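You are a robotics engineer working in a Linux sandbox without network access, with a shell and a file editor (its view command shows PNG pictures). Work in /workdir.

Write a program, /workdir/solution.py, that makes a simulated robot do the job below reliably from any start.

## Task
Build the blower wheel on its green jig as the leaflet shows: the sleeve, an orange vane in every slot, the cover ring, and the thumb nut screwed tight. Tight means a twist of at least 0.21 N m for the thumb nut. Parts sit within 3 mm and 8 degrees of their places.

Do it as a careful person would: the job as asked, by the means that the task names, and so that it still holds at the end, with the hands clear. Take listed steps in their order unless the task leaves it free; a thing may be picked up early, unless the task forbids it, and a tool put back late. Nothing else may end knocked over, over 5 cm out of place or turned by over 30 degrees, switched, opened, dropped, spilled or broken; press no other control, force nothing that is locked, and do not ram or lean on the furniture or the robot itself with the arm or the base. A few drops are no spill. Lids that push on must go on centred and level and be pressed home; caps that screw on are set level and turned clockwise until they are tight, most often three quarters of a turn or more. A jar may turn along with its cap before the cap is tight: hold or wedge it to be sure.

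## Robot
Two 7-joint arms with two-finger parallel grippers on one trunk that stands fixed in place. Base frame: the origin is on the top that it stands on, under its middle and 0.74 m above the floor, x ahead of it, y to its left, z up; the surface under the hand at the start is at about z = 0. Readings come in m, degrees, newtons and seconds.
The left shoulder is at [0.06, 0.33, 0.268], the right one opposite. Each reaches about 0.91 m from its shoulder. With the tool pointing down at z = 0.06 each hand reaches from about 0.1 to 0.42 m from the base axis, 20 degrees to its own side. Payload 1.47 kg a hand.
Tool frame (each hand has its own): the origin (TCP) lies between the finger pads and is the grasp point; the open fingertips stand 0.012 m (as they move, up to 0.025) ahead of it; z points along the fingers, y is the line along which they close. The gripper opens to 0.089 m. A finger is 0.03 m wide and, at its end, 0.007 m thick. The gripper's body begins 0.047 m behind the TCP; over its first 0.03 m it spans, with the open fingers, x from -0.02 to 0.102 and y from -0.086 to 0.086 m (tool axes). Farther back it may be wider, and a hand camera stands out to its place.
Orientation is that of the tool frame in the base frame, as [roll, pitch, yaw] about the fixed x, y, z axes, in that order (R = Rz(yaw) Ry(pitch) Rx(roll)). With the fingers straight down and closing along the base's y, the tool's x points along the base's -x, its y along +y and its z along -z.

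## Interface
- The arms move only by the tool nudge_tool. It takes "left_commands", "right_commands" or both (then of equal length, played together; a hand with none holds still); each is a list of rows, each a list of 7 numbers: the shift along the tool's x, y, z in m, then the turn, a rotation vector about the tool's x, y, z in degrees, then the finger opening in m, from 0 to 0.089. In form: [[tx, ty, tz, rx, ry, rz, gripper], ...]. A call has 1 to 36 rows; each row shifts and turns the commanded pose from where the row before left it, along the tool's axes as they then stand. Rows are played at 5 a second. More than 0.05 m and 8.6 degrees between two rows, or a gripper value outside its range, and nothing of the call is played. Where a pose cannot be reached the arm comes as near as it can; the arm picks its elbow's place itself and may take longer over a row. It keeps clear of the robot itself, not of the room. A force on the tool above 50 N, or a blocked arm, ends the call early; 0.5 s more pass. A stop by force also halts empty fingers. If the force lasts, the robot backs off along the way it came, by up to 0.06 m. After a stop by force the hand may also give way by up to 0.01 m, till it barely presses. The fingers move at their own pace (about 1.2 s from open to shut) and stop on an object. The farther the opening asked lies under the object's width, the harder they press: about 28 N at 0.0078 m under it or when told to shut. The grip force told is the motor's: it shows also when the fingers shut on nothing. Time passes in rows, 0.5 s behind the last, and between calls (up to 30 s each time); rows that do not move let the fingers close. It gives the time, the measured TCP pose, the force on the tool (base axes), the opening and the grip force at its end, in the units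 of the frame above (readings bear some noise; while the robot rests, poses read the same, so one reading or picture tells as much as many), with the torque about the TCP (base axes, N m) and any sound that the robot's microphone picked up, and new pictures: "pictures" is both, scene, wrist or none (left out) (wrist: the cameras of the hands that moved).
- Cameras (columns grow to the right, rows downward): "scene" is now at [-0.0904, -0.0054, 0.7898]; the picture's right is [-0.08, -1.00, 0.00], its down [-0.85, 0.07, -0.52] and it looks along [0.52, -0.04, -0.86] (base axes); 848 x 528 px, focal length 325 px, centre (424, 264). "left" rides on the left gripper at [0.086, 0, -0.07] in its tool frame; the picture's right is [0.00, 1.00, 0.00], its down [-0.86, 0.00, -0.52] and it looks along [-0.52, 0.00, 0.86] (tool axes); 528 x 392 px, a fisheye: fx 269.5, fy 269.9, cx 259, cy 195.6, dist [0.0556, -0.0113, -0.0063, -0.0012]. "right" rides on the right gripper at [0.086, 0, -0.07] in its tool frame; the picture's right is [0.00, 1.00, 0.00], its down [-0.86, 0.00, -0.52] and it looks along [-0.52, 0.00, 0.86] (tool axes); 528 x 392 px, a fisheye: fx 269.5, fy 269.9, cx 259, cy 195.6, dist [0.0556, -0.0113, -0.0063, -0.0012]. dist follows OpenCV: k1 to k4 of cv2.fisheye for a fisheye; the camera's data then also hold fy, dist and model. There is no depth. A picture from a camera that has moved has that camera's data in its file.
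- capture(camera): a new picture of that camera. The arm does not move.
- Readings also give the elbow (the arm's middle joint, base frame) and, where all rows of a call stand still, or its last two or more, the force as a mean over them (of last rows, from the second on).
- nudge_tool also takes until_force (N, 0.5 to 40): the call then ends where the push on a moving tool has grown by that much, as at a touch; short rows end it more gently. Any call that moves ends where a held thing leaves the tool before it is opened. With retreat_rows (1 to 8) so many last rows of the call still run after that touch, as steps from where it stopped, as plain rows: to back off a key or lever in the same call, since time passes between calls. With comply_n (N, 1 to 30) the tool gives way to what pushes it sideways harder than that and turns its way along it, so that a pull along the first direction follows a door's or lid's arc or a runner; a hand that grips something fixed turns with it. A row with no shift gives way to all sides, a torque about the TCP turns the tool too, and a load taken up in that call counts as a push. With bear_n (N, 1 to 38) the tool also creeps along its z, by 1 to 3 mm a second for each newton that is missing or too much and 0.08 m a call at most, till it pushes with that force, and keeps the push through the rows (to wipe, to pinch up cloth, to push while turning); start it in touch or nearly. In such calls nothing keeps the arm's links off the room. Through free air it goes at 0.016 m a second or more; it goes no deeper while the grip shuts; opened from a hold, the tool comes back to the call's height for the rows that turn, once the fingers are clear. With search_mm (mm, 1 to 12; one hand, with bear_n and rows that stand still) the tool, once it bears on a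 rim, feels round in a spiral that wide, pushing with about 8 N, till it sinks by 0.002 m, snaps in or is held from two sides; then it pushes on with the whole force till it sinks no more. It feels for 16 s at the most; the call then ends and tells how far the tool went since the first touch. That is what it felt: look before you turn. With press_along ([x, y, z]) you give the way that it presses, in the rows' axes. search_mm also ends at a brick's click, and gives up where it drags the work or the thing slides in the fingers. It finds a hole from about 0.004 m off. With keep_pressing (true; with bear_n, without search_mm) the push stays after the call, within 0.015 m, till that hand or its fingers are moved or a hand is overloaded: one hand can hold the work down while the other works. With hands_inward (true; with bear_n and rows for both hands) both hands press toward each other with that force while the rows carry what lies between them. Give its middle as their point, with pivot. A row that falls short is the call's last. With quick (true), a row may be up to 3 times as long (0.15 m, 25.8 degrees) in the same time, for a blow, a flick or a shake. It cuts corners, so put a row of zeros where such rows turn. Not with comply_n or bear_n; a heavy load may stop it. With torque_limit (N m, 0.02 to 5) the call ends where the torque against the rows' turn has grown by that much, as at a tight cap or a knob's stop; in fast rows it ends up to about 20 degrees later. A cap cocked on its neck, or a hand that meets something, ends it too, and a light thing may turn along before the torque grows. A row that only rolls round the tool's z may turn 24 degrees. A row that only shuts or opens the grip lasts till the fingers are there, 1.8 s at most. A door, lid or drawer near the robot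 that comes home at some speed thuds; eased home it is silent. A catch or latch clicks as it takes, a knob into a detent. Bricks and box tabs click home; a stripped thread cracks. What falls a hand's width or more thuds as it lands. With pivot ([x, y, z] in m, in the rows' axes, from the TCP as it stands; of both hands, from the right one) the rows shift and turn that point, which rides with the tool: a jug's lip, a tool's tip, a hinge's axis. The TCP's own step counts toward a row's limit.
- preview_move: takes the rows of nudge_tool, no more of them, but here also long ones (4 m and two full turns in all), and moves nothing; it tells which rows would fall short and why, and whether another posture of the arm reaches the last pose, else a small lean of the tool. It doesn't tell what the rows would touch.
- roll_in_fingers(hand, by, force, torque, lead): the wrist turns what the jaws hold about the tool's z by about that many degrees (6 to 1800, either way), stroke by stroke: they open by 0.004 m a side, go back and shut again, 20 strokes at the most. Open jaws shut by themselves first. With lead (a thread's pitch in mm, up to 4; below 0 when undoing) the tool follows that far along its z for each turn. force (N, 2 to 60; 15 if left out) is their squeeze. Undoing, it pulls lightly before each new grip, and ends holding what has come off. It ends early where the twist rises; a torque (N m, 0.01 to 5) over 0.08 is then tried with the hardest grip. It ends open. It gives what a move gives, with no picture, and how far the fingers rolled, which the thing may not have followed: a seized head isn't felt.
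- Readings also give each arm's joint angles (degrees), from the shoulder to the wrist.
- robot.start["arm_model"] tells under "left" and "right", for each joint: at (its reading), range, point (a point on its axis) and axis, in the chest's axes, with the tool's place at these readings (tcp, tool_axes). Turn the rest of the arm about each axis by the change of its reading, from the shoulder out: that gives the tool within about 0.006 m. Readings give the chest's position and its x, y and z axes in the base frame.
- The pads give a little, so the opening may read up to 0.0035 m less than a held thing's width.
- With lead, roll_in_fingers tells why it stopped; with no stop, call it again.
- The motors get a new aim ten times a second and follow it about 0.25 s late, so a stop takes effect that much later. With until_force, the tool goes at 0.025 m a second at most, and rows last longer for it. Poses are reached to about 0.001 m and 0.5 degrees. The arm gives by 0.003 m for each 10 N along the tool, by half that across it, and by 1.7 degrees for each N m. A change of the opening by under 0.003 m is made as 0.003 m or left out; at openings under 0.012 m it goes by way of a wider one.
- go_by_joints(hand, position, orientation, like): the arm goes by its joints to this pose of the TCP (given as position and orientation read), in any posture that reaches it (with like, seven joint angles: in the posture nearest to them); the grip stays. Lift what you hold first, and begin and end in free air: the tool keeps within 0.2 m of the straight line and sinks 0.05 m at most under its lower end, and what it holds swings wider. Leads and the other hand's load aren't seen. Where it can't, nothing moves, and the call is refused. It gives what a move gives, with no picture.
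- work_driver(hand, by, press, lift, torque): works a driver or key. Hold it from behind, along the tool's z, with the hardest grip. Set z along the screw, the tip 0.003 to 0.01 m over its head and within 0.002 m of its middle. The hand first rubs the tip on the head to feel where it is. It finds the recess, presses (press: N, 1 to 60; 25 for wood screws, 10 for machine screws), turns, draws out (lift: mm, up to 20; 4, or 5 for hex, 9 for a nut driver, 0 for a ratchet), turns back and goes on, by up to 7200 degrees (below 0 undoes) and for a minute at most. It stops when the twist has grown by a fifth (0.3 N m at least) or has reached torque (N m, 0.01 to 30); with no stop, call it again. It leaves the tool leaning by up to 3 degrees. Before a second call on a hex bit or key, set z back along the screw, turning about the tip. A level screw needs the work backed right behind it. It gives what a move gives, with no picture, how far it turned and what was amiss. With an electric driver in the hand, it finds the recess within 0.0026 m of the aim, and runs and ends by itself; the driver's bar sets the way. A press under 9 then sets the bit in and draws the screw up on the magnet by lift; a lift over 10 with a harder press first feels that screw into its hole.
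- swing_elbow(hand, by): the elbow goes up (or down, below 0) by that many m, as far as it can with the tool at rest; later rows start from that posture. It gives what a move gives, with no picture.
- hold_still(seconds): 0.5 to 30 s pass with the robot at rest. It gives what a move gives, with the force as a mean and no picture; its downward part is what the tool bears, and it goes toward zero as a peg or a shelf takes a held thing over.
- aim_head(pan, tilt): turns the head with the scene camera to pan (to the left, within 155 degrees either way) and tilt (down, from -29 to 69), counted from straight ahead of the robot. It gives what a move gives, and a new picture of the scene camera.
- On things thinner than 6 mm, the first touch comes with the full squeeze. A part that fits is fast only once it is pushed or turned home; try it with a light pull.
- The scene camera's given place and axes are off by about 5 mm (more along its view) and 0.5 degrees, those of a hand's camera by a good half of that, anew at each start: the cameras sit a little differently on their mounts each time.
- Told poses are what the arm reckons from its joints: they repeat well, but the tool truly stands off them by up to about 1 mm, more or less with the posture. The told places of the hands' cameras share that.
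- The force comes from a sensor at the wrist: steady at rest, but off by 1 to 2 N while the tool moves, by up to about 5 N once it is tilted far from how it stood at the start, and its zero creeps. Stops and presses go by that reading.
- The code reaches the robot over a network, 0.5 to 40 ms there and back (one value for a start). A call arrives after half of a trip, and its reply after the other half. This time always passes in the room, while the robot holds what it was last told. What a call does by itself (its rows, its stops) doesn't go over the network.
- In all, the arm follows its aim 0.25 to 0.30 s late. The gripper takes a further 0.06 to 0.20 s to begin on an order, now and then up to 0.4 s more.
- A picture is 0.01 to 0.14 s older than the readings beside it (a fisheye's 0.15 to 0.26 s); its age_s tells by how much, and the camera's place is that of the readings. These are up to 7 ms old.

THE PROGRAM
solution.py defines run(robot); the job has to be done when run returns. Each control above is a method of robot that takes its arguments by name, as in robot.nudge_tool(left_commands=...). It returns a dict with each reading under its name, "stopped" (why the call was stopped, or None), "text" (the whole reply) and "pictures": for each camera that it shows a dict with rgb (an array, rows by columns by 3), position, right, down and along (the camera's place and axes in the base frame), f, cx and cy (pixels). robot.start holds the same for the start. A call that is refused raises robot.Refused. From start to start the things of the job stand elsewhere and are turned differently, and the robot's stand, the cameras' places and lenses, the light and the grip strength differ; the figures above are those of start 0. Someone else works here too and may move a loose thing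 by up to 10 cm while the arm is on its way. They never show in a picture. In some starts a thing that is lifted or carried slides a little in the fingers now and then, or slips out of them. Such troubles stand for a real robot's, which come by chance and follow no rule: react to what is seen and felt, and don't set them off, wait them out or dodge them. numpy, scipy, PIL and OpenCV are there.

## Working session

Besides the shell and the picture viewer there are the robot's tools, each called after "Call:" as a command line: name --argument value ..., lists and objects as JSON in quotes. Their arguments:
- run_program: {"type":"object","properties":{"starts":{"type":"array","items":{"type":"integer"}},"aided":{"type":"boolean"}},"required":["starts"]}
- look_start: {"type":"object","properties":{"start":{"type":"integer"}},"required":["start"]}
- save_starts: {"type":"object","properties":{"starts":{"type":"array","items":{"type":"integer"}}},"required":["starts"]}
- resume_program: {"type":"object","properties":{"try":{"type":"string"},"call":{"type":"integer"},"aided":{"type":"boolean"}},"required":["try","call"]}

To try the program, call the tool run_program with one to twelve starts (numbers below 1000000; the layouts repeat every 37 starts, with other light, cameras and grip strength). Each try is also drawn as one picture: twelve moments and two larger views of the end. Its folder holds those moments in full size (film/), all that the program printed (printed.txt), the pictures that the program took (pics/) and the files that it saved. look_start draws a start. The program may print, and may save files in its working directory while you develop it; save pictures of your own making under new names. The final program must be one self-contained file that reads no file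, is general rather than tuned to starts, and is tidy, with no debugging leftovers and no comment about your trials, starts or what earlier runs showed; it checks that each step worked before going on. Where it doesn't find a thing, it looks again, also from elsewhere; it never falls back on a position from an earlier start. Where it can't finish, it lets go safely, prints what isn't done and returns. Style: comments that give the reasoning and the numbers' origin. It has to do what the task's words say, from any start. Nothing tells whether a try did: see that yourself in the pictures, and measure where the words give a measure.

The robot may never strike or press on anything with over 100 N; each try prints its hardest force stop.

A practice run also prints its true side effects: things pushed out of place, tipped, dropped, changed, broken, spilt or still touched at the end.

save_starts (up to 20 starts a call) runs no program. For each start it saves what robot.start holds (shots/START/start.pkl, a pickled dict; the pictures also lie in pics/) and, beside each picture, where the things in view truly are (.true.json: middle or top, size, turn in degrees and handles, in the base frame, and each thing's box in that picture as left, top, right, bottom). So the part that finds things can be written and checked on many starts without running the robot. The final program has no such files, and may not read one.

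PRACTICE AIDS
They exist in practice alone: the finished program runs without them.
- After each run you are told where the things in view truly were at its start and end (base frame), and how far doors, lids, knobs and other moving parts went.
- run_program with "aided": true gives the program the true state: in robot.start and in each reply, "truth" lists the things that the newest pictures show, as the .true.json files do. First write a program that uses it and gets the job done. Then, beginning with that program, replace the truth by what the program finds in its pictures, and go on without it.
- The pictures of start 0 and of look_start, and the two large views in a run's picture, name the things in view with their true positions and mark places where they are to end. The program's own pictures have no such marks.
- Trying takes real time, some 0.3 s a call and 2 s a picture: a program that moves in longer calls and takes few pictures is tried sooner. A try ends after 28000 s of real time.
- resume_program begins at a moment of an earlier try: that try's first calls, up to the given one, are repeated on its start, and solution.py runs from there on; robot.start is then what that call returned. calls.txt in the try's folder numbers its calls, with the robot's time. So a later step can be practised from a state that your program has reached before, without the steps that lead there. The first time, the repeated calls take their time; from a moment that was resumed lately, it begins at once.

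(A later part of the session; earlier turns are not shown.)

View /tmp/m0.png

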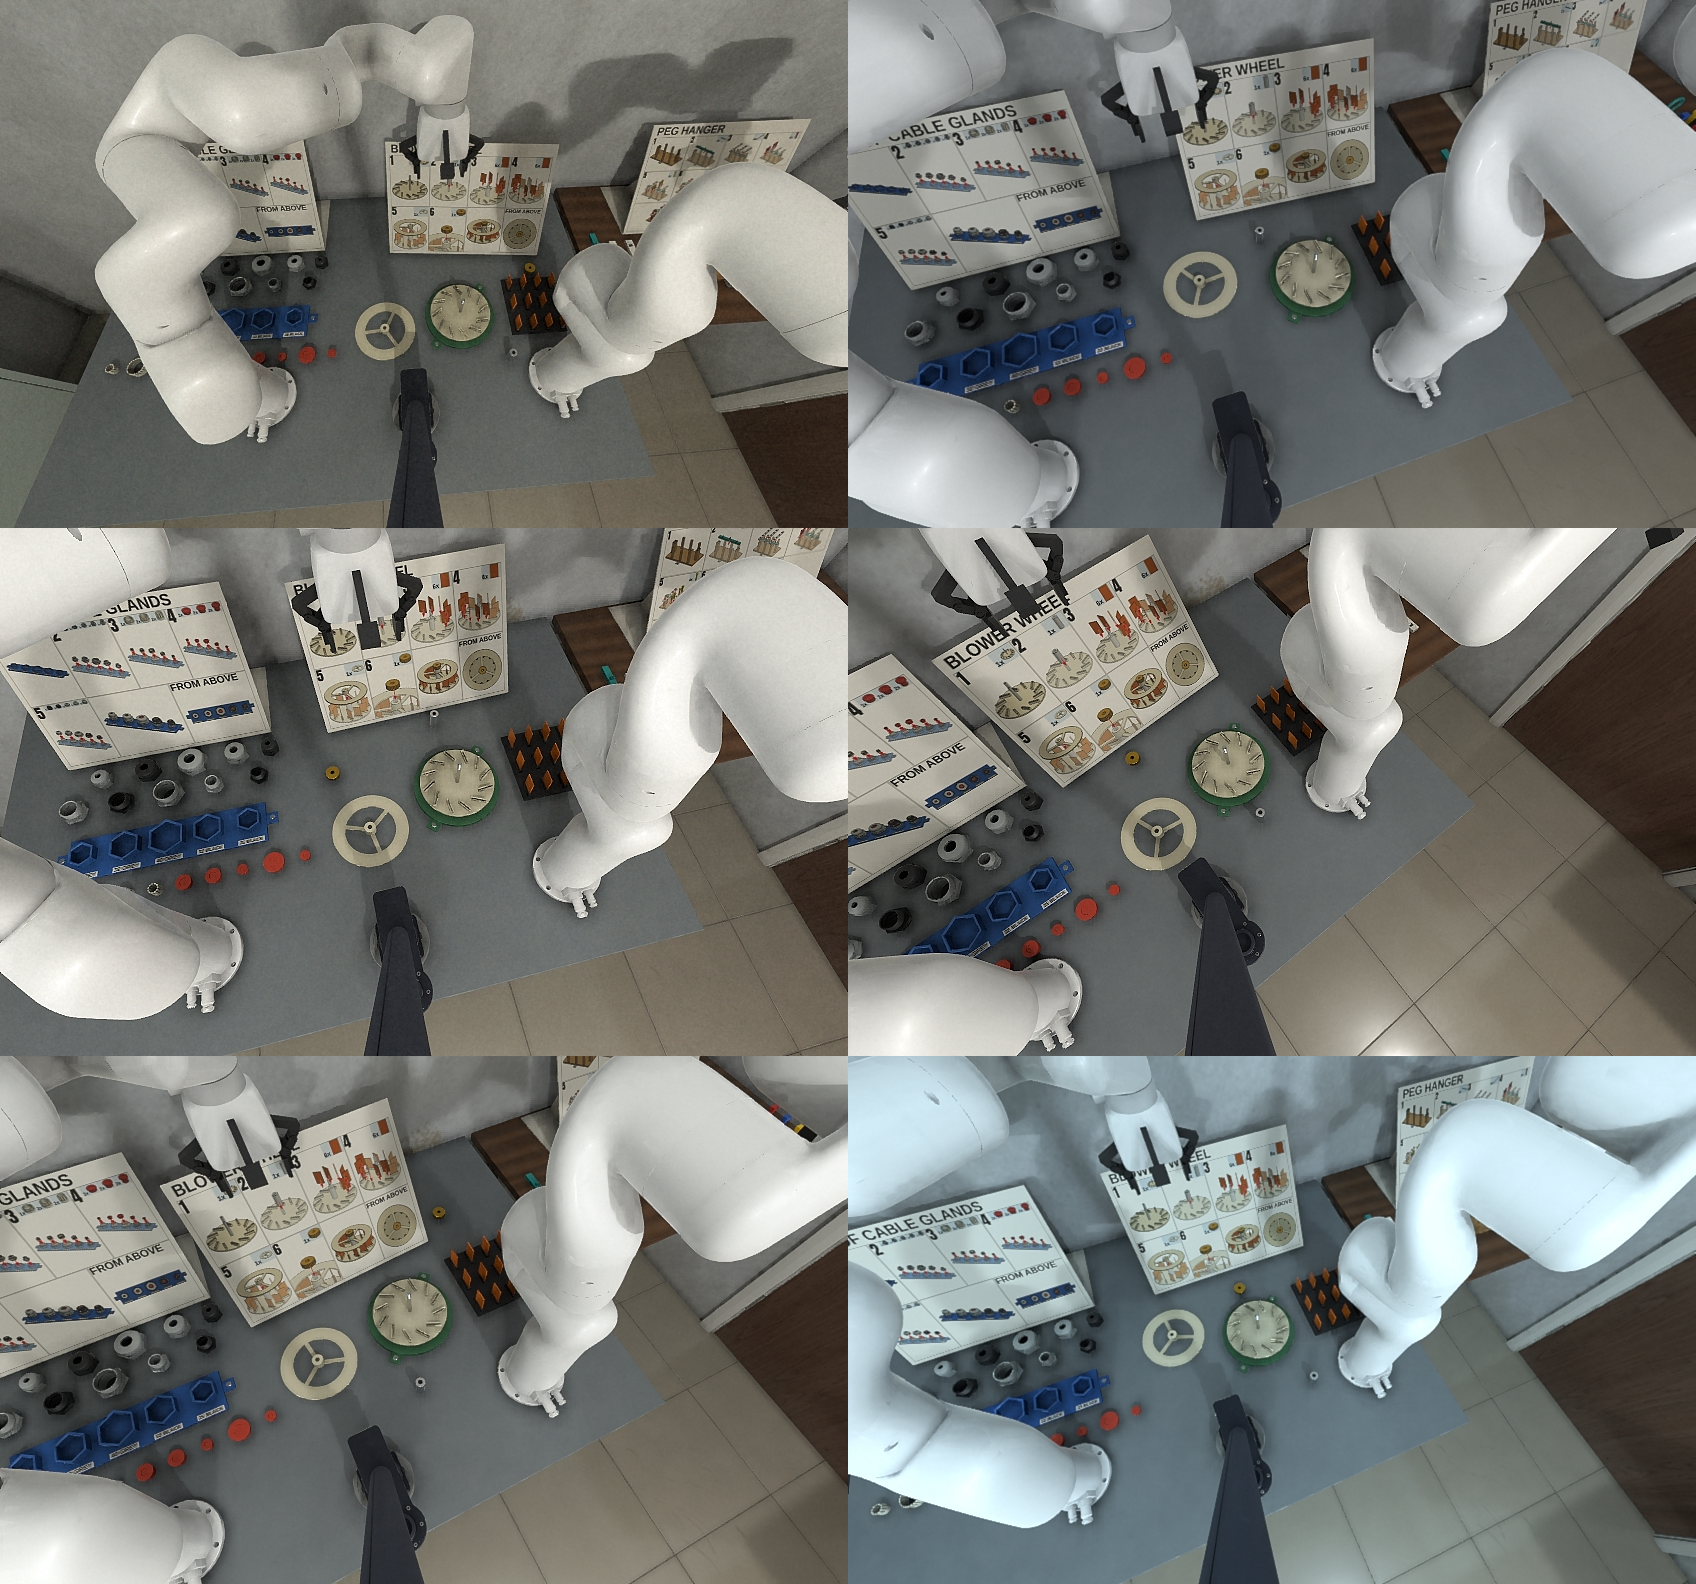

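View /tmp/m6.png

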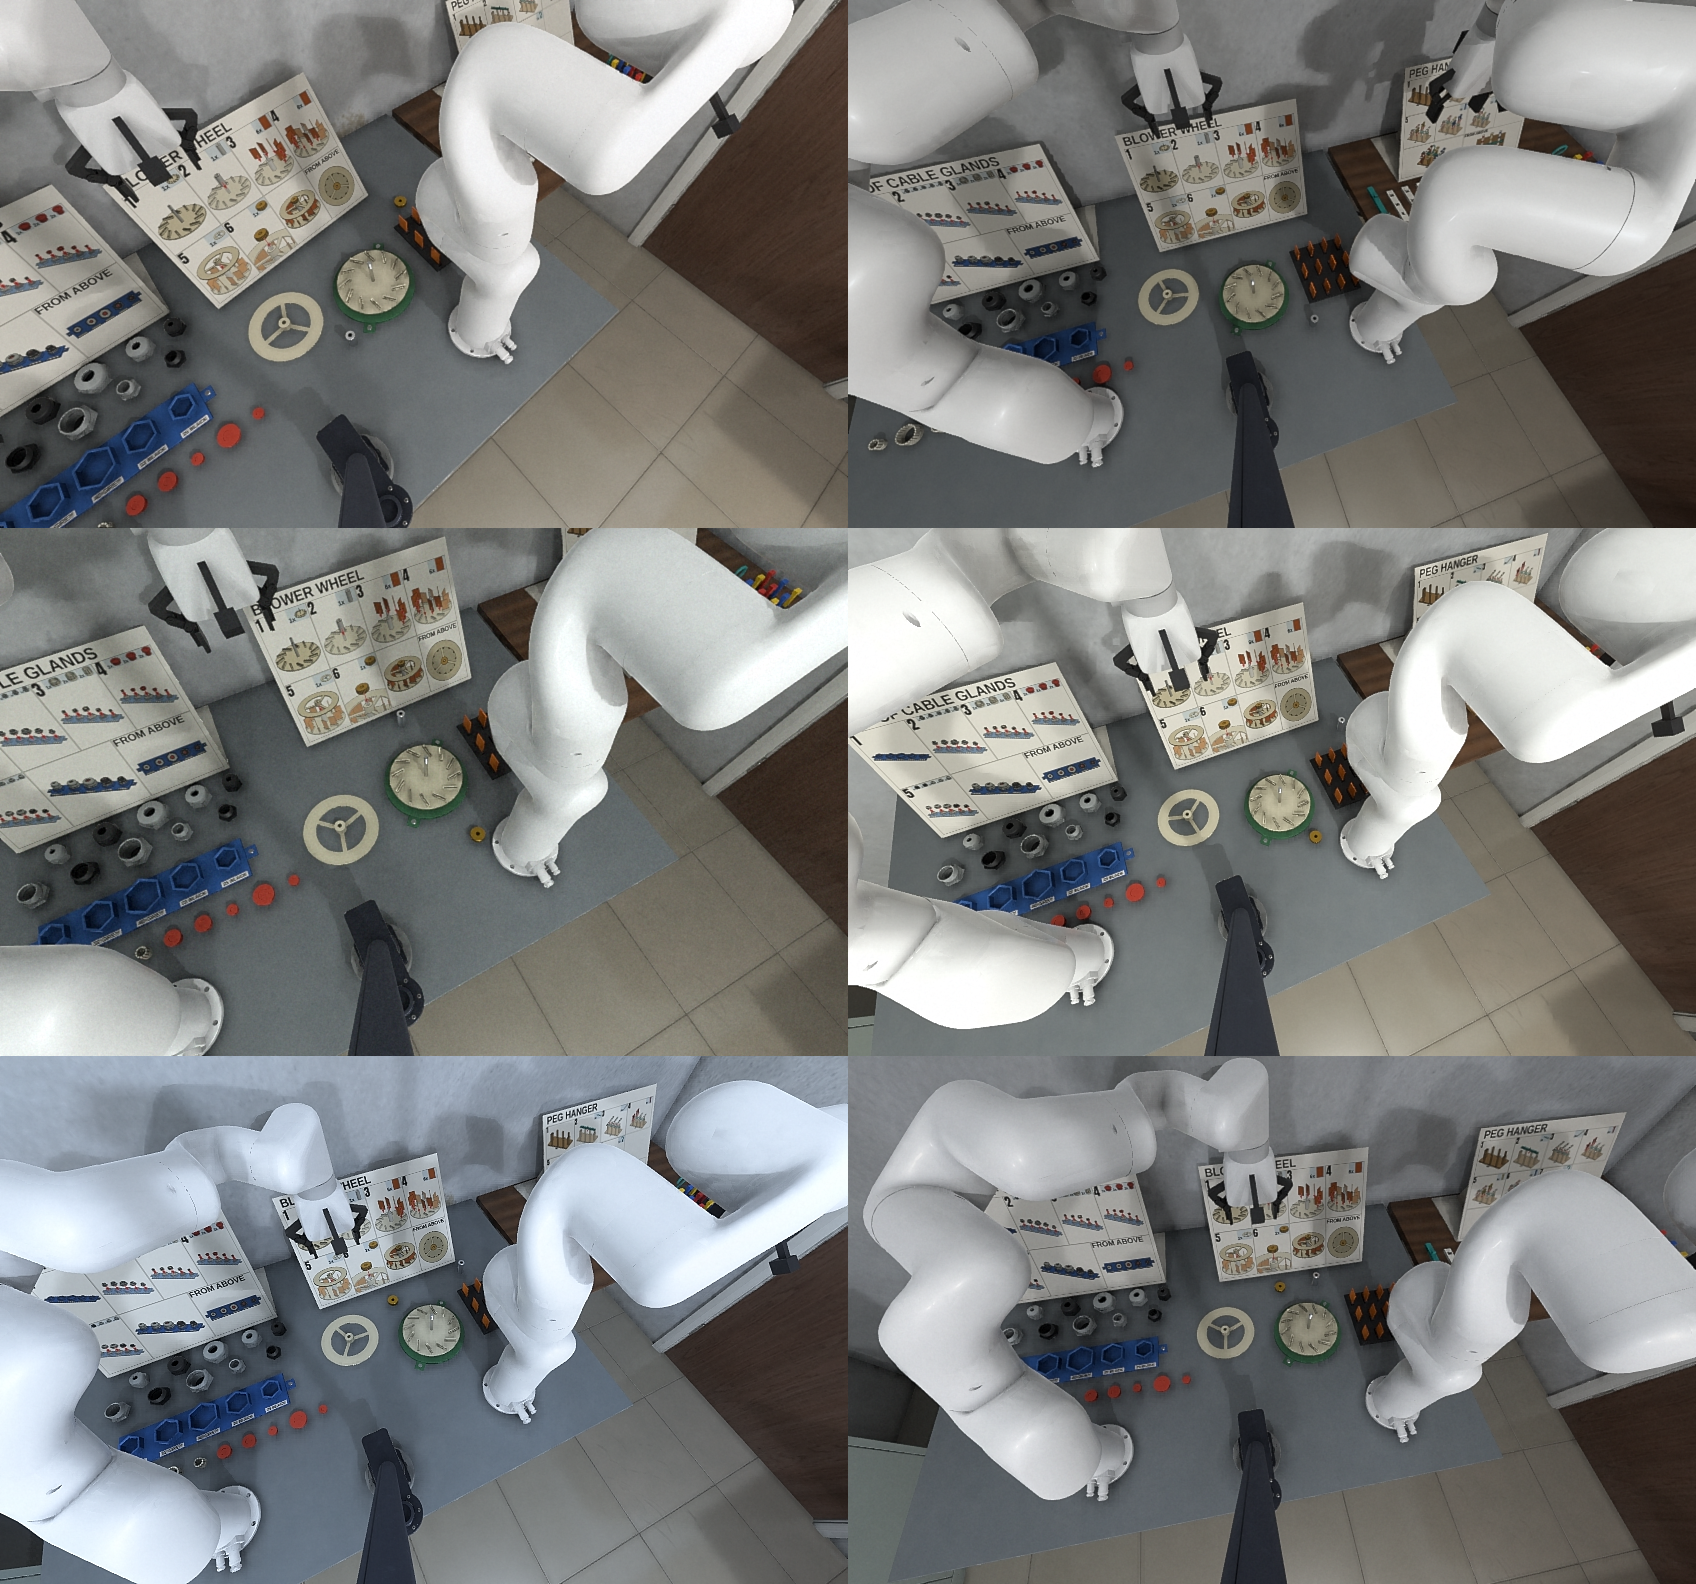

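```bash
cd /workdir; python3 -c "
import cv2,numpy as np
im=cv2.imread('shots/1/pics/000_scene.png')
cv2.imwrite('/tmp/a.png',cv2.resize(im[30:340,300:560],None,fx=4.5,fy=4.5,interpolation=cv2.INTER_CUBIC))
"
```

```text
(no output)
```

View /tmp/a.png

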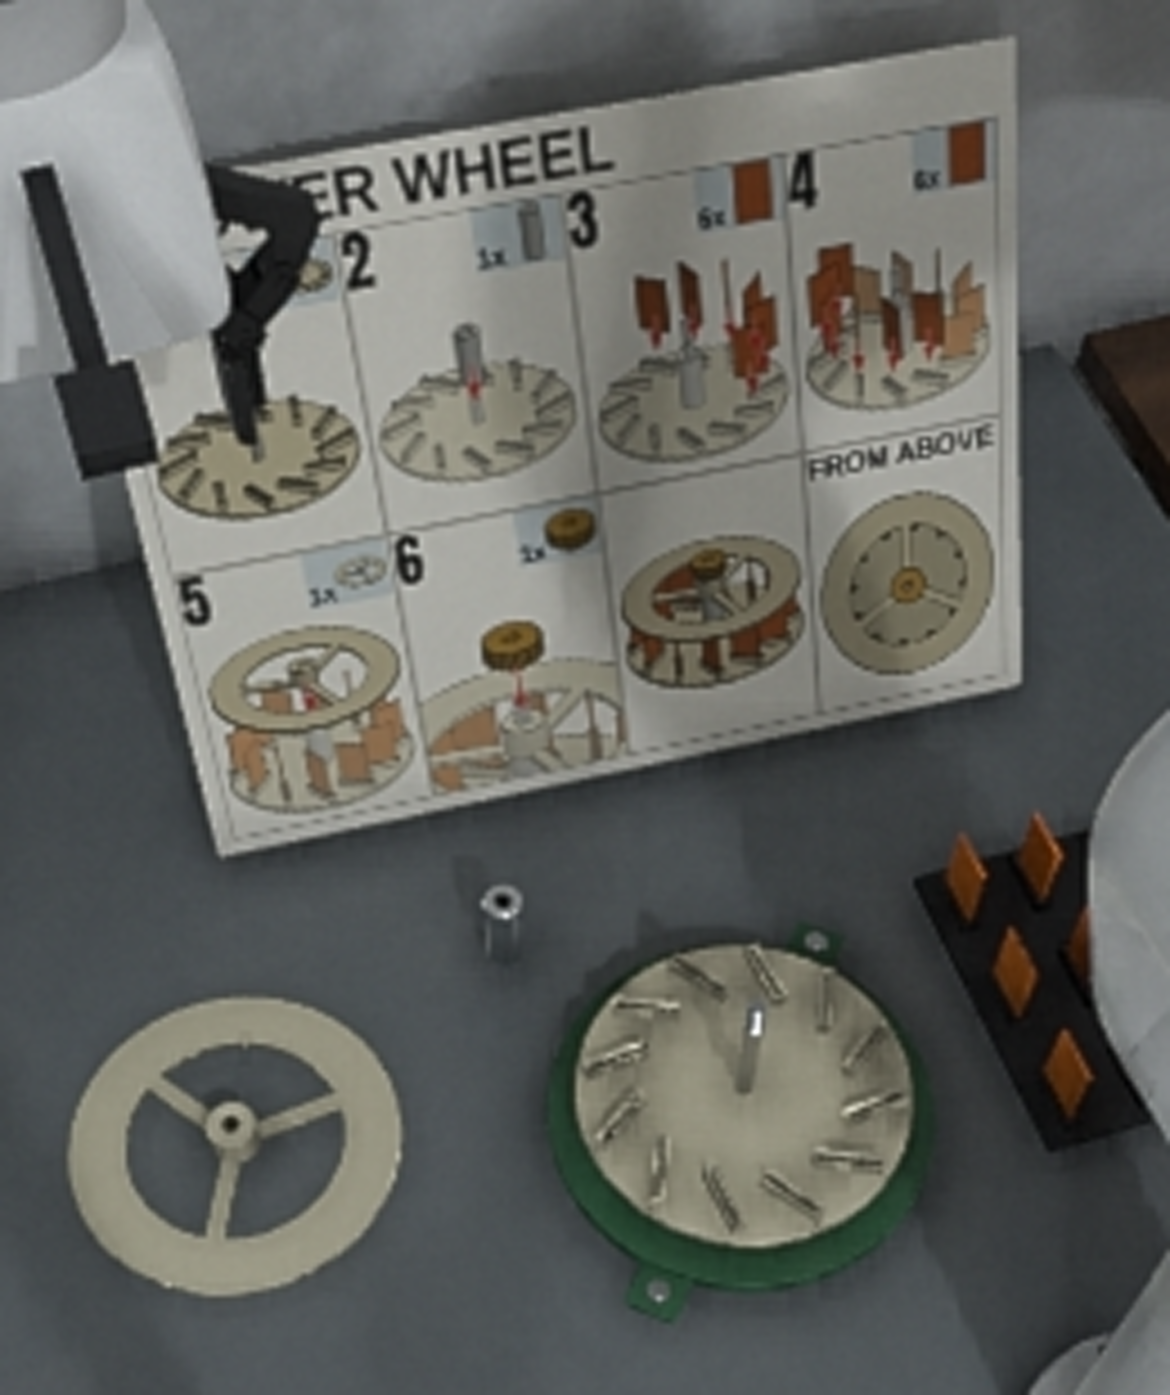

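```bash
mkdir -p /workdir/dev; cd /workdir; cat > dev/lib0.py <<'E'
import numpy as np, cv2, pickle, time
from scipy.spatial.transform import Rotation as Rot
def down(yaw):
    return Rot.from_euler('xyz',[180,0,yaw],degrees=True).as_matrix()
class Arm:
    def __init__(s,robot,hand):
        s.robot=robot; s.hand=hand; s.take(robot.start); s.sync(); s.g=s.r[hand+'_opening']
    def take(s,r):
        s.r=r; s.p=np.array(r[s.hand+'_position']); s.R=Rot.from_euler('xyz',r[s.hand+'_orientation'],degrees=True).as_matrix()
        s.q=np.array(r[s.hand+'_joint angles']); s.F=np.array(r[s.hand+'_wrist_force']); s.T=np.array(r[s.hand+'_ft_torque'])
    def sync(s):
        s.cp=s.p.copy(); s.cR=s.R.copy()
    def rows(s,way,step=0.04,turn=8.0):
        rows=[];p,R=s.cp,s.cR
        for (p1,R1,g) in way:
            p1=np.array(p1,float)
            rv=Rot.from_matrix(R.T@R1).as_rotvec()
            n=max(1,int(np.ceil(max(np.linalg.norm(p1-p)/step,np.degrees(np.linalg.norm(rv))/turn))))
            d=(p1-p)/n
            for i in range(n):
                rows.append([float(v) for v in (*(R.T@d),*np.degrees(rv/n),g)])
                R=R@Rot.from_rotvec(rv/n).as_matrix()
            p=p1
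        return rows,p,R
    def go(s,way,step=0.04,turn=8.0,**kw):
        rows,p,R=s.rows(way,step,turn)
        while rows:
            r=s.robot.nudge_tool(**{s.hand+'_commands':rows[:36]},**kw); rows=rows[36:]
            s.take(r)
            if r['stopped']: break
        s.g=way[-1][2]
        s.cp,s.cR=p,R
        err=(s.p-p)*1000; ea=np.degrees(Rot.from_matrix(s.R@R.T).as_rotvec())
        print(f"t={r['time_s']:.1f} {s.hand} p={s.p} err={err.round(1)} ea={ea.round(1)} F={s.F} T={s.T} op={r[s.hand+'_opening']} gf={r[s.hand+'_grip_force']} q={s.q} stop={r['stopped']}")
        if r['stopped'] or np.linalg.norm(err)>4:
            print(r['text']); s.sync()
        return r
    def to(s,p,yaw,g=None,**kw):
        return s.go([(p,down(yaw),s.g if g is None else g)],**kw)
N=[0]
def snap(robot,cam,tag=''):
    r=robot.capture(camera=cam)
    pickle.dump(r,open(f'snap{N[0]:03d}_{cam}{tag}.pkl','wb')); N[0]+=1
    return r
E
cat > dev/e1.py <<'E'
def run(robot):
    import os; print(os.getcwd())
    A=Arm(robot,'right'); L=Arm(robot,'left')
    L.go([((0.40,-0.085,0.33),down(180),0.089),((0.3,0.2,0.33),down(180),0.089)])
    A.go([((0.30,-0.55,0.33),down(120),0.089),((0.30,-0.40,0.25),down(60),0.089),((0.28,-0.32,0.2),down(0),0.089)])
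    r=snap(robot,'right'); print(r['text']); print(r.keys())
    A.to((0.24,-0.32,0.09),0); snap(robot,'right')
    A.to((0.24,-0.32,0.07),90); snap(robot,'right')
    A.to((0.24,-0.32,0.16),90)
    A.to((0.24,-0.12,0.16),90); snap(robot,'right')
    A.to((0.24,-0.12,0.12),90); snap(robot,'right')
    A.to((0.24,-0.12,0.12),0); snap(robot,'right')
    A.to((0.24,-0.18,0.12),90)
    A.to((0.24,-0.18,0.075),90); snap(robot,'right')
    A.to((0.24,-0.18,0.14),90)
    A.to((0.2,0.066,0.14),90); snap(robot,'right')
    A.to((0.2,0.066,0.05),90); snap(robot,'right')
    snap(robot,'scene')
    A.to((0.25,0.0,0.2),90)
    A.to((0.33,-0.15,0.2),0)
    A.to((0.33,-0.15,0.2),-90)
    A.to((0.35,-0.336,0.15),-90)
    A.to((0.345,-0.336,0.07),-90); snap(robot,'right')
    A.to((0.3,-0.3,0.16),-90)
    A.to((0.2,-0.2,0.16),0)
    A.to((0.14,-0.2,0.12),45);snap(robot,'right')
    L.go([((0.35,-0.15,0.33),down(180),0.089)])
    snap(robot,'left')
E
cat dev/lib0.py dev/e1.py > solution.py
```

```text
(no output)
```

Call:
run_program --starts '[0]' --aided true

```text
start 0: the program ran to its end; ended at 25 s after 35 calls; force stops 0; side effects: none; picture: runs/004_start0/film.png
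truly, at the start (base frame, m): orange vane middle [0.184, -0.263, 0.027], turned 0.0 degrees; orange vane middle [0.184, -0.301, 0.027], turned 0.0 degrees; orange vane middle [0.184, -0.339, 0.027], turned 0.0 degrees; orange vane middle [0.184, -0.377, 0.027], turned 0.0 degrees; orange vane middle [0.24, -0.263, 0.027], turned 0.0 degrees; orange vane middle [0.24, -0.301, 0.027], turned 0.0 degrees; orange vane middle [0.24, -0.339, 0.027], turned 0.0 degrees; orange vane middle [0.24, -0.377, 0.027], turned 0.0 degrees; orange vane middle [0.296, -0.263, 0.027], turned 0.0 degrees; orange vane middle [0.296, -0.301, 0.027], turned 0.0 degrees; orange vane middle [0.296, -0.339, 0.027], turned 0.0 degrees; orange vane middle [0.296, -0.377, 0.027], turned 0.0 degrees; spacer sleeve middle [0.109, -0.231, 0.021], turned 108.0 degrees; cover ring middle [0.198, 0.066, 0.009], turned 4.0 degrees; thumb nut middle [0.345, -0.336, 0.007], turned -97.0 degrees; leaflet middle [0.504, -0.168, 0.133], turned -95.0 degrees
truly, at the end (base frame, m): orange vane middle [0.184, -0.263, 0.027], turned 0.0 degrees; orange vane middle [0.184, -0.301, 0.027], turned 0.0 degrees; orange vane middle [0.184, -0.339, 0.027], turned 0.0 degrees; orange vane middle [0.184, -0.377, 0.027], turned 0.0 degrees; orange vane middle [0.24, -0.263, 0.027], turned 0.0 degrees; orange vane middle [0.24, -0.301, 0.027], turned 0.0 degrees; orange vane middle [0.24, -0.339, 0.027], turned 0.0 degrees; orange vane middle [0.24, -0.377, 0.027], turned 0.0 degrees; orange vane middle [0.296, -0.263, 0.027], turned 0.0 degrees; orange vane middle [0.296, -0.301, 0.027], turned 0.0 degrees; orange vane middle [0.296, -0.339, 0.027], turned 0.0 degrees; orange vane middle [0.296, -0.377, 0.027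], turned 0.0 degrees; spacer sleeve middle [0.109, -0.231, 0.021], turned 108.0 degrees; cover ring middle [0.198, 0.066, 0.009], turned 4.0 degrees; thumb nut middle [0.345, -0.336, 0.007], turned -97.0 degrees; hanger spine middle [0.335, -0.55, 0.015], turned 0.0 degrees
.0 degrees)
right joints allow a turn about the tool's z of: [0.0, -360.0]
chest position: [0.0001, 0.0, 0.2682]
chest axes: [[1.0, 0.0, 0.0], [0.0, 1.0, 0.0], [0.0, 0.0, 1.0]]
head pan, tilt: [-4.4, 58.9]
t=22.5 right p=[ 0.2807 -0.3799  0.2583] err=[ 140.7 -179.9  138.3] ea=[ 2.6 -0.7 25.2] F=[ 0.2  0.3 -0.3] T=[-0.04  0.02  0.01] op=0.089 gf=0.1 q=[-145.5 -115.7   23.8  138.6   45.6  152.9  175.4] stop=None
time_s: 22.5
left_position: [0.3006, 0.1995, 0.33]
left_orientation: [-179.8, 0.1, 179.8]
left_wrist_force: [0.2, 0.3, -0.2]
left_ft_torque: [-0.05, 0.02, 0.0]
left_opening: 0.089
left_grip_force: 0.1
left_joint angles: [43.8, -41.4, -10.4, 134.6, -6.7, 86.1, -143.7]
left_elbow: [-0.0451, 0.4439, 0.5222]
right_position: [0.2807, -0.3799, 0.2583]
right_orientation: [-179.2, -2.5, 70.2]
right_wrist_force: [0.2, 0.3, -0.3]
right_ft_torque: [-0.04, 0.02, 0.01]
right_opening: 0.089
right_grip_force: 0.1
right_joint angles: [-145.5, -115.7, 23.8, 138.6, 45.6, 152.9, 175.4]
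right_elbow: [0.307, -0.186, 0.1839]
right hand out of reach, approached as far as the arm can: row 1 (row 1: joint 2, 7 at its end (1 is at the shoulder); short by 0.037 m and 4.0 degrees)
right joints allow a turn about the tool's z of: [0.0, -360.0]
chest position: [0.0001, 0.0, 0.2682]
chest axes: [[1.0, 0.0, 0.0], [0.0, 1.0, 0.0], [0.0, 0.0, 1.0]]
head pan, tilt: [-4.4, 58.9]
t=25.2 left p=[ 0.3347 -0.0382  0.3296] err=[-15.3 111.8  -0.4] ea=[0.  0.1 0. ] F=[0.  0.  0.2] T=[0. 0. 0.] op=0.089 gf=0.0 q=[  51.3   -3.8    1.9  104.5    0.2   79.3 -126.9] stop=None
time_s: 25.2
left_position: [0.3347, -0.0382, 0.3296]
left_orientation: [180.0, -0.1, 180.0]
left_wrist_force: [0.0, 0.0, 0.2]
left_ft_torque: [0.0, 0.0, 0.0]
left_opening: 0.089
left_grip_force: 0.0
left_joint angles: [51.3, -3.8, 1.9, 104.5, 0.2, 79.3, -126.9]
left_elbow: [0.0789, 0.3031, 0.5639]
left hand out of reach, approached as far as the arm can: row 7 (row 7: the arm would meet the other arm; short by 0.034 m and 0.0 degrees)
right_position: [0.2808, -0.3799, 0.2583]
right_orientation: [-179.2, -2.5, 70.2]
right_wrist_force: [0.1, 0.3, -0.3]
right_ft_torque: [-0.05, 0.01, 0.01]
right_opening: 0.089
right_grip_force: 0.2
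right_joint angles: [-145.4, -115.7, 23.9, 138.6, 45.6, 152.9, 175.4]
right_elbow: [0.307, -0.186, 0.1839]
left joints allow a turn about the tool's z of: [40.0, -300.0]
chest position: [0.0001, 0.0, 0.2682]
chest axes: [[1.0, 0.0, 0.0], [0.0, 1.0, 0.0], [0.0, 0.0, 1.0]]
head pan, tilt: [-4.4, 58.9]
```

```bash
cd /workdir; ls runs/004_start0 runs/004_start0/*/ | head -70; head -c 1500 runs/004_start0/printed.txt; cat runs/004_start0/calls.txt | head -5
sed -i 's/print(r\[.text.\]); s.sync()/print([l for l in r["text"].split("\\n") if ":" not in l or "reach" in l or "stop" in l or "allow" in l]); s.sync()/' dev/lib0.py
cat > dev/e1.py <<'E'
def run(robot):
    A=Arm(robot,'right'); L=Arm(robot,'left')
    L.go([((0.40,-0.085,0.33),down(180),0.089),((0.35,0.35,0.33),down(180),0.089)])
    A.go([((0.30,-0.55,0.33),down(-120),0.089),((0.30,-0.40,0.25),down(-60),0.089),((0.28,-0.32,0.2),down(0),0.089)])
    r=snap(robot,'right'); 
    A.to((0.24,-0.32,0.09),0); snap(robot,'right')
    A.to((0.24,-0.32,0.08),90); snap(robot,'right')
    A.to((0.24,-0.32,0.16),90)
    A.to((0.24,-0.12,0.16),90); snap(robot,'right')
    A.to((0.24,-0.12,0.12),90); snap(robot,'right')
    A.to((0.24,-0.12,0.12),0); snap(robot,'right')
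    A.to((0.24,-0.06,0.12),90)
    A.to((0.24,-0.06,0.075),90); snap(robot,'right')
    A.to((0.24,-0.06,0.14),90)
    A.to((0.2,0.066,0.14),90); snap(robot,'right')
    A.to((0.2,0.066,0.05),90); snap(robot,'right')
    snap(robot,'scene')
    A.to((0.25,0.0,0.2),90)
    A.to((0.33,-0.15,0.2),0)
    A.to((0.33,-0.15,0.2),-90)
    A.to((0.35,-0.336,0.15),-90)
    A.to((0.345,-0.336,0.07),-90); snap(robot,'right')
    A.to((0.3,-0.3,0.16),-90)
    A.to((0.2,-0.2,0.16),0)
    A.to((0.14,-0.2,0.12),45);snap(robot,'right')
E
cat dev/lib0.py dev/e1.py > solution.py
```

```text
runs/004_start0:
calls.txt
film
film.png
pics
printed.txt
snap000_right.pkl
snap001_right.pkl
snap002_right.pkl
snap003_right.pkl
snap004_right.pkl
snap005_right.pkl
snap006_right.pkl
snap007_right.pkl
snap008_right.pkl
snap009_scene.pkl
snap010_right.pkl
snap011_right.pkl
snap012_left.pkl
solution.py

runs/004_start0/film/:
00_0s.png
01_0s.png
02_8s.png
03_8s.png
04_13s.png
05_13s.png
06_17s.png
07_17s.png
08_22s.png
09_22s.png
10_25s.png
11_25s.png

runs/004_start0/pics/:
000_left.json
000_left.png
000_right.json
000_right.png
000_scene.json
000_scene.png
004_right.json
004_right.png
006_right.json
006_right.png
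008_right.json
008_right.png
011_right.json
011_right.png
013_right.json
013_right.png
016_right.json
016_right.png
019_right.json
019_right.png
022_right.json
022_right.png
024_right.json
024_right.png
025_scene.json
025_scene.png
031_right.json
031_right.png
036_right.json
036_right.png
038_left.json
038_left.png
/workdir/runs/004_start0
t=3.3 left p=[0.3004 0.1998 0.3299] err=[ 0.4 -0.2 -0.1] ea=[-0.2 -0.1 -0.1] F=[0.1 0.2 0. ] T=[-0.02  0.01 -0.01] op=0.089 gf=0.0 q=[  43.8  -41.4  -10.4  134.7   -6.7   86.2 -143.7] stop=None
t=7.6 right p=[ 0.3001 -0.4231  0.2639] err=[  20.1 -103.1   63.9] ea=[ 0.1 -0.3 69.6] F=[ 0.5 -0.1 -0.1] T=[0.01 0.08 0.  ] op=0.089 gf=0.0 q=[-154.  -115.4   23.9  134.9   52.9  152.9  175.2] stop=None
time_s: 7.6
left_position: [0.3006, 0.1995, 0.33]
left_orientation: [-179.8, 0.1, 179.9]
left_wrist_force: [0.0, 0.1, -0.2]
left_ft_torque: [-0.02, 0.0, -0.01]
left_opening: 0.089
left_grip_force: 0.0
left_joint angles: [43.8, -41.4, -10.4, 134.6, -6.7, 86.1, -143.7]
left_elbow: [-0.0451, 0.4439, 0.5222]
right_position: [0.3001, -0.4231, 0.2639]
right_orientation: [179.9, -0.3, 69.6]
right_wrist_force: [0.5, -0.1, -0.1]
right_ft_torque: [0.01, 0.08, 0.0]
right_opening: 0.089
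right_grip_force: 0.0
right_joint angles: [-154.0, -115.4, 23.9, 134.9, 52.9, 152.9, 175.2]
right_elbow: [0.3261, -0.2238, 0.1861]
right hand out of reach, approached as far as the arm can: row 15 (row 15: joint 2, 7 at its end (1 is at the shoulder); short by 0.006 m and 2.0 degrees)
right joints allow a turn about the tool's z of: [0.0, -360.0]
chest position: [0.0001, 0.0, 0.2682]
chest axes: [[1.0, 0.0, 0.0], [0.0, 1.0, 0.0], [0.0, 0.0, 1.0]]
head pan, tilt: [-4.4, 58.9]
taken
dict_keys(['stopped', 'text', 'taken', 'truth', 'pictures'])
t=8.4 right p=[ 0.2991 -0.4231  0.263 ] err=[  59.1 3.3 s nudge_tool
2 7.6 s nudge_tool
3 7.7 s capture
4 8.4 s nudge_tool
5 8.4 s capture
```

Call:
run_program --starts '[0]' --aided true

```text
start 0: the program ran to its end; ended at 46 s after 33 calls; force stops 0; side effects: none; picture: runs/005_start0/film.png
truly, at the start (base frame, m): orange vane middle [0.184, -0.263, 0.027], turned 0.0 degrees; orange vane middle [0.184, -0.301, 0.027], turned 0.0 degrees; orange vane middle [0.184, -0.339, 0.027], turned 0.0 degrees; orange vane middle [0.184, -0.377, 0.027], turned 0.0 degrees; orange vane middle [0.24, -0.263, 0.027], turned 0.0 degrees; orange vane middle [0.24, -0.301, 0.027], turned 0.0 degrees; orange vane middle [0.24, -0.339, 0.027], turned 0.0 degrees; orange vane middle [0.24, -0.377, 0.027], turned 0.0 degrees; orange vane middle [0.296, -0.263, 0.027], turned 0.0 degrees; orange vane middle [0.296, -0.301, 0.027], turned 0.0 degrees; orange vane middle [0.296, -0.339, 0.027], turned 0.0 degrees; orange vane middle [0.296, -0.377, 0.027], turned 0.0 degrees; spacer sleeve middle [0.109, -0.231, 0.021], turned 108.0 degrees; cover ring middle [0.198, 0.066, 0.009], turned 4.0 degrees; thumb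 nut middle [0.345, -0.336, 0.007], turned -97.0 degrees; leaflet middle [0.504, -0.168, 0.133], turned -95.0 degrees
truly, at the end (base frame, m): orange vane middle [0.184, -0.263, 0.027], turned 0.0 degrees; orange vane middle [0.184, -0.301, 0.027], turned 0.0 degrees; orange vane middle [0.184, -0.339, 0.027], turned 0.0 degrees; orange vane middle [0.184, -0.377, 0.027], turned 0.0 degrees; orange vane middle [0.24, -0.263, 0.027], turned 0.0 degrees; orange vane middle [0.24, -0.301, 0.027], turned 0.0 degrees; orange vane middle [0.24, -0.339, 0.027], turned 0.0 degrees; orange vane middle [0.24, -0.377, 0.027], turned 0.0 degrees; orange vane middle [0.296, -0.263, 0.027], turned 0.0 degrees; orange vane middle [0.296, -0.301, 0.027], turned 0.0 degrees; orange vane middle [0.296, -0.339, 0.027], turned 0.0 degrees; orange vane middle [0.296, -0.377, 0.027], turned 0.0 degrees; spacer sleeve middle [0.109, -0.231, 0.021], turned 108.0 degrees; cover ring middle [0.198, 0.066, 0.009], turned 4.0 degrees; thumb nut middle [0.345, -0.336, 0.007], turned -97.0 degrees; wheel disc middle [0.225, -0.125, 0.053], turned -90.0 degrees
  54.3  76.1] stop=None
t=24.0 right p=[ 0.2402 -0.0602  0.1207] err=[ 0.2 -0.2  0.7] ea=[-0.2  0.2  0.2] F=[ 0.6 -0.2  0. ] T=[0.03 0.08 0.  ] op=0.089 gf=0.1 q=[121.1 -40.7 -64.8 151.7 -44.1  57.7   0.2] stop=None
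t=24.9 right p=[ 0.2404 -0.06    0.0757] err=[0.4 0.  0.7] ea=[-0.3  0.3  0.1] F=[ 0.3  0.1 -0.2] T=[-0.02  0.03  0.01] op=0.089 gf=0.0 q=[127.1 -34.6 -75.5 153.9 -48.   47.8   1.4] stop=None
t=25.9 right p=[ 0.2397 -0.0599  0.1407] err=[-0.3  0.1  0.7] ea=[0.3 0.  0.1] F=[0.2 0.3 0.2] T=[-0.03  0.01  0.01] op=0.089 gf=0.0 q=[119.4 -43.2 -60.9 150.7 -42.8  61.5   0.3] stop=None
t=27.2 right p=[0.2004 0.0663 0.1412] err=[0.4 0.3 1.2] ea=[-0.1  0.   0. ] F=[0.4 0.5 0. ] T=[-0.06  0.04 -0.01] op=0.089 gf=0.0 q=[156.2 -21.9 -83.  133.8 -27.7  52.6   1.6] stop=None
t=28.5 right p=[0.2003 0.066  0.0512] err=[0.3 0.  1.2] ea=[0.1 0.1 0.1] F=[ 0.6 -0.1 -0.2] T=[0.   0.09 0.  ] op=0.089 gf=0.1 q=[ 175.1  -35.7 -105.3  135.6  -50.8   46.4   16.6] stop=None
t=30.1 right p=[ 0.2495 -0.      0.2009] err=[-0.5 -0.   0.9] ea=[0.4 0.  0.1] F=[-0.1  0.1 -0.2] T=[-0.01 -0.02  0.  ] op=0.089 gf=0.0 q=[135.3 -42.2 -64.6 135.  -39.8  71.    2.8] stop=None
t=33.0 right p=[ 0.3305 -0.1501  0.2009] err=[ 0.5 -0.1  0.9] ea=[ 0.3 -0.  -0.4] F=[ 0.1  0.1 -0.5] T=[-0.02  0.02 -0.01] op=0.089 gf=0.0 q=[ 93.3 -45.5 -51.4 144.9 -35.8  71.2  65.4] stop=None
t=36.0 right p=[ 0.3302 -0.1499  0.2008] err=[0.2 0.1 0.8] ea=[-0.1 -0.1 -0.2] F=[ 0.2 -0.1  0.4] T=[0.01 0.04 0.  ] op=0.089 gf=0.1 q=[ 74.1 -33.9 -36.5 146.4 -21.8  63.7 142.8] stop=None
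t=38.2 right p=[ 0.3499 -0.336   0.1504] err=[-0.1  0.   0.4] ea=[-0.  -0.1 -0.1] F=[ 0.4  0.  -0.1] T=[0.   0.06 0.  ] op=0.089 gf=0.1 q=[ 53.3 -48.6 -52.3 155.8 -40.8  65.4 122.5] stop=None
t=39.4 right p=[ 0.3452 -0.3352  0.0714] err=[0.2 0.8 1.4] ea=[-0.  -0.  -0.1] F=[0.  0.3 0. ] T=[-0.04 -0.01  0.01] op=0.089 gf=0.1 q=[ 57.5 -37.4 -66.4 161.8 -49.3  47.3 124.6] stop=None
t=40.5 right p=[ 0.3005 -0.2992  0.1613] err=[0.5 0.8 1.3] ea=[-0.1 -0.4 -0.1] F=[ 0.   0.3 -0.2] T=[-0.05 -0.01  0.  ] op=0.089 gf=0.1 q=[ 50.9 -58.2 -41.2 162.8 -36.5  71.4 129.2] stop=None
t=44.2 right p=[ 0.2003 -0.2     0.161 ] err=[0.3 0.  1. ] ea=[-0.1 -0.1 -0.3] F=[0.1 0.1 0.1] T=[-0.01  0.02  0.  ] op=0.089 gf=0.1 q=[ 82.1 -73.3 -35.9 169.4 -34.7  82.   76.1] stop=None
t=46.0 right p=[ 0.14   -0.1996  0.1205] err=[0.  0.4 0.5] ea=[0.1 0.  0.2] F=[-0.1  0.   0.1] T=[ 0.01 -0.01  0.  ] op=0.089 gf=0.1 q=[ 90.6 -87.9 -38.9 180.  -38.8  87.8  45.4] stop=None
```

```bash
cd /workdir; cat > dev/mont.py <<'E'
import sys,cv2,numpy as np,glob
def mont(files,out,cols=3,scale=1.0):
    ims=[cv2.imread(f) if isinstance(f,str) else f for f in files]
    h=max(i.shape[0] for i in ims); w=max(i.shape[1] for i in ims)
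    o=[]
    for f,i in zip(files,ims):
        c=np.zeros((h,w,3),np.uint8); c[:i.shape[0],:i.shape[1]]=i
        if scale!=1: c=cv2.resize(c,None,fx=scale,fy=scale,interpolation=cv2.INTER_CUBIC if scale>1 else cv2.INTER_AREA)
        if isinstance(f,str): cv2.putText(c,f.split('/')[-1][:-4],(4,14),0,0.45,(0,255,255),1)
        o.append(c)
    while len(o)%cols: o.append(np.zeros_like(o[0]))
    cv2.imwrite(out,np.vstack([np.hstack(o[i:i+cols]) for i in range(0,len(o),cols)]))
if __name__=='__main__':
    mont(sys.argv[4:],sys.argv[1],int(sys.argv[2]),float(sys.argv[3]))
E
python3 dev/mont.py /tmp/a.png 3 1 $(ls runs/005_start0/pics/*_right.png | tail -n +2); head -12 runs/005_start0/printed.txt; python3 -c "
import pickle,glob
for f in sorted(glob.glob('runs/005_start0/snap*.pkl')):
    r=pickle.load(open(f,'rb'))
    for t in r['truth']:
        if 'vane' not in t['name'] : print(f[-17:],t)
" | grep -v -e leaflet -e ring -e sleeve -e thumb | head -20
```

```text
t=3.9 left p=[0.3515 0.3494 0.3309] err=[ 1.5 -0.6  0.9] ea=[-0.2 -0.1 -0.2] F=[ 0.  -0.1  0.1] T=[ 0.02  0.   -0.01] op=0.089 gf=0.0 q=[  33.5  -42.   -25.2  131.6  -16.4   87.5 -165.2] stop=None
t=9.4 right p=[ 0.2798 -0.3199  0.2002] err=[-0.2  0.1  0.2] ea=[ 0.2  0.1 -0. ] F=[ 0.2 -0.2 -0.1] T=[ 0.02  0.03 -0.01] op=0.089 gf=0.0 q=[ -5.4 -54.    6.8 162.3   6.   71.6  -3.3] stop=None
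t=11.7 right p=[ 0.2399 -0.3196  0.0906] err=[-0.1  0.4  0.6] ea=[ 0.   0.1 -0. ] F=[ 0.4 -0.1  0.5] T=[0.03 0.08 0.01] op=0.089 gf=0.1 q=[ 50.6 -88.9 -61.4 177.1 -61.3  90.3  48.1] stop=None
t=14.7 right p=[ 0.24   -0.3202  0.0808] err=[ 0.  -0.2  0.8] ea=[0.1 0.2 0.1] F=[ 0.2  0.3 -0.1] T=[-0.04  0.03  0.  ] op=0.089 gf=0.1 q=[ 54.5 -97.9 -68.5 176.9 -68.8  99.1 -38.4] stop=None
t=15.6 right p=[ 0.2398 -0.3194  0.1608] err=[-0.2  0.6  0.8] ea=[ 0.   0.  -0.1] F=[ 0.5  0.1 -0.3] T=[-0.02  0.07  0.01] op=0.089 gf=0.1 q=[ 65.3 -96.4 -46.8 167.7 -48.5 104.7 -33.8] stop=None
t=17.2 right p=[ 0.2395 -0.1195  0.1607] err=[-0.5  0.5  0.7] ea=[-0.3  0.2 -0.1] F=[0.4 0.1 0.2] T=[0.   0.07 0.  ] op=0.089 gf=0.0 q=[107.  -56.5 -52.5 156.  -43.6  73.   -2.8] stop=None
t=18.1 right p=[ 0.2401 -0.1203  0.1206] err=[ 0.1 -0.3  0.6] ea=[ 0.   0.3 -0.1] F=[ 0.3  0.  -0.1] T=[0.   0.05 0.  ] op=0.089 gf=0.1 q=[107.1 -53.5 -59.3 159.7 -49.1  65.5  -2. ] stop=None
t=21.1 right p=[ 0.24   -0.1199  0.1207] err=[0.  0.1 0.7] ea=[-0.1  0.   0. ] F=[ 0.   0.1 -0.1] T=[-0.01  0.01  0.01] op=0.089 gf=0.0 q=[ 92.2 -40.1 -45.5 161.6 -34.5  54.3  76.1] stop=None
t=24.0 right p=[ 0.2402 -0.0602  0.1207] err=[ 0.2 -0.2  0.7] ea=[-0.2  0.2  0.2] F=[ 0.6 -0.2  0. ] T=[0.03 0.08 0.  ] op=0.089 gf=0.1 q=[121.1 -40.7 -64.8 151.7 -44.1  57.7   0.2] stop=None
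t=24.9 right p=[ 0.2404 -0.06    0.0757] err=[0.4 0.  0.7] ea=[-0.3  0.3  0.1] F=[ 0.3  0.1 -0.2] T=[-0.02  0.03  0.01] op=0.089 gf=0.0 q=[127.1 -34.6 -75.5 153.9 -48.   47.8   1.4] stop=None
t=25.9 right p=[ 0.2397 -0.0599  0.1407] err=[-0.3  0.1  0.7] ea=[0.3 0.  0.1] F=[0.2 0.3 0.2] T=[-0.03  0.01  0.01] op=0.089 gf=0.0 q=[119.4 -43.2 -60.9 150.7 -42.8  61.5   0.3] stop=None
t=27.2 right p=[0.2004 0.0663 0.1412] err=[0.4 0.3 1.2] ea=[-0.1  0.   0. ] F=[0.4 0.5 0. ] T=[-0.06  0.04 -0.01] op=0.089 gf=0.0 q=[156.2 -21.9 -83.  133.8 -27.7  52.6   1.6] stop=None
snap000_right.pkl {'name': 'wheel disc', 'centre': [0.225, -0.125, 0.053], 'size': [0.15, 0.15, 0.088], 'yaw': -90.0, 'tilt': 0, 'foot_top_z': [0.009, 0.097]}
snap001_right.pkl {'name': 'wheel disc', 'centre': [0.225, -0.125, 0.053], 'size': [0.15, 0.15, 0.088], 'yaw': -90.0, 'tilt': 0, 'foot_top_z': [0.009, 0.097]}
snap002_right.pkl {'name': 'wheel disc', 'centre': [0.225, -0.125, 0.053], 'size': [0.15, 0.15, 0.088], 'yaw': -90.0, 'tilt': 0, 'foot_top_z': [0.009, 0.097]}
snap003_right.pkl {'name': 'wheel disc', 'centre': [0.225, -0.125, 0.053], 'size': [0.15, 0.15, 0.088], 'yaw': -90.0, 'tilt': 0, 'foot_top_z': [0.009, 0.097]}
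snap004_right.pkl {'name': 'wheel disc', 'centre': [0.225, -0.125, 0.053], 'size': [0.15, 0.15, 0.088], 'yaw': -90.0, 'tilt': 0, 'foot_top_z': [0.009, 0.097]}
snap005_right.pkl {'name': 'wheel disc', 'centre': [0.225, -0.125, 0.053], 'size': [0.15, 0.15, 0.088], 'yaw': -90.0, 'tilt': 0, 'foot_top_z': [0.009, 0.097]}
snap006_right.pkl {'name': 'wheel disc', 'centre': [0.225, -0.125, 0.053], 'size': [0.15, 0.15, 0.088], 'yaw': -90.0, 'tilt': 0, 'foot_top_z': [0.009, 0.097]}
snap007_right.pkl {'name': 'small seal', 'centre': [0.145, 0.192, 0.008], 'size': [0.02, 0.02, 0.016], 'yaw': -90.0, 'tilt': 0, 'foot_top_z': [0.0, 0.016]}
snap008_right.pkl {'name': 'small seal', 'centre': [0.145, 0.192, 0.008], 'size': [0.02, 0.02, 0.016], 'yaw': -90.0, 'tilt': 0, 'foot_top_z': [0.0, 0.016]}
snap009_scene.pkl {'name': 'small seal', 'centre': [0.145, 0.192, 0.008], 'size': [0.02, 0.02, 0.016], 'yaw': -90.0, 'tilt': 0, 'foot_top_z': [0.0, 0.016]}
snap011_right.pkl {'name': 'wheel disc', 'centre': [0.225, -0.125, 0.053], 'size': [0.15, 0.15, 0.088], 'yaw': -90.0, 'tilt': 0, 'foot_top_z': [0.009, 0.097]}
```

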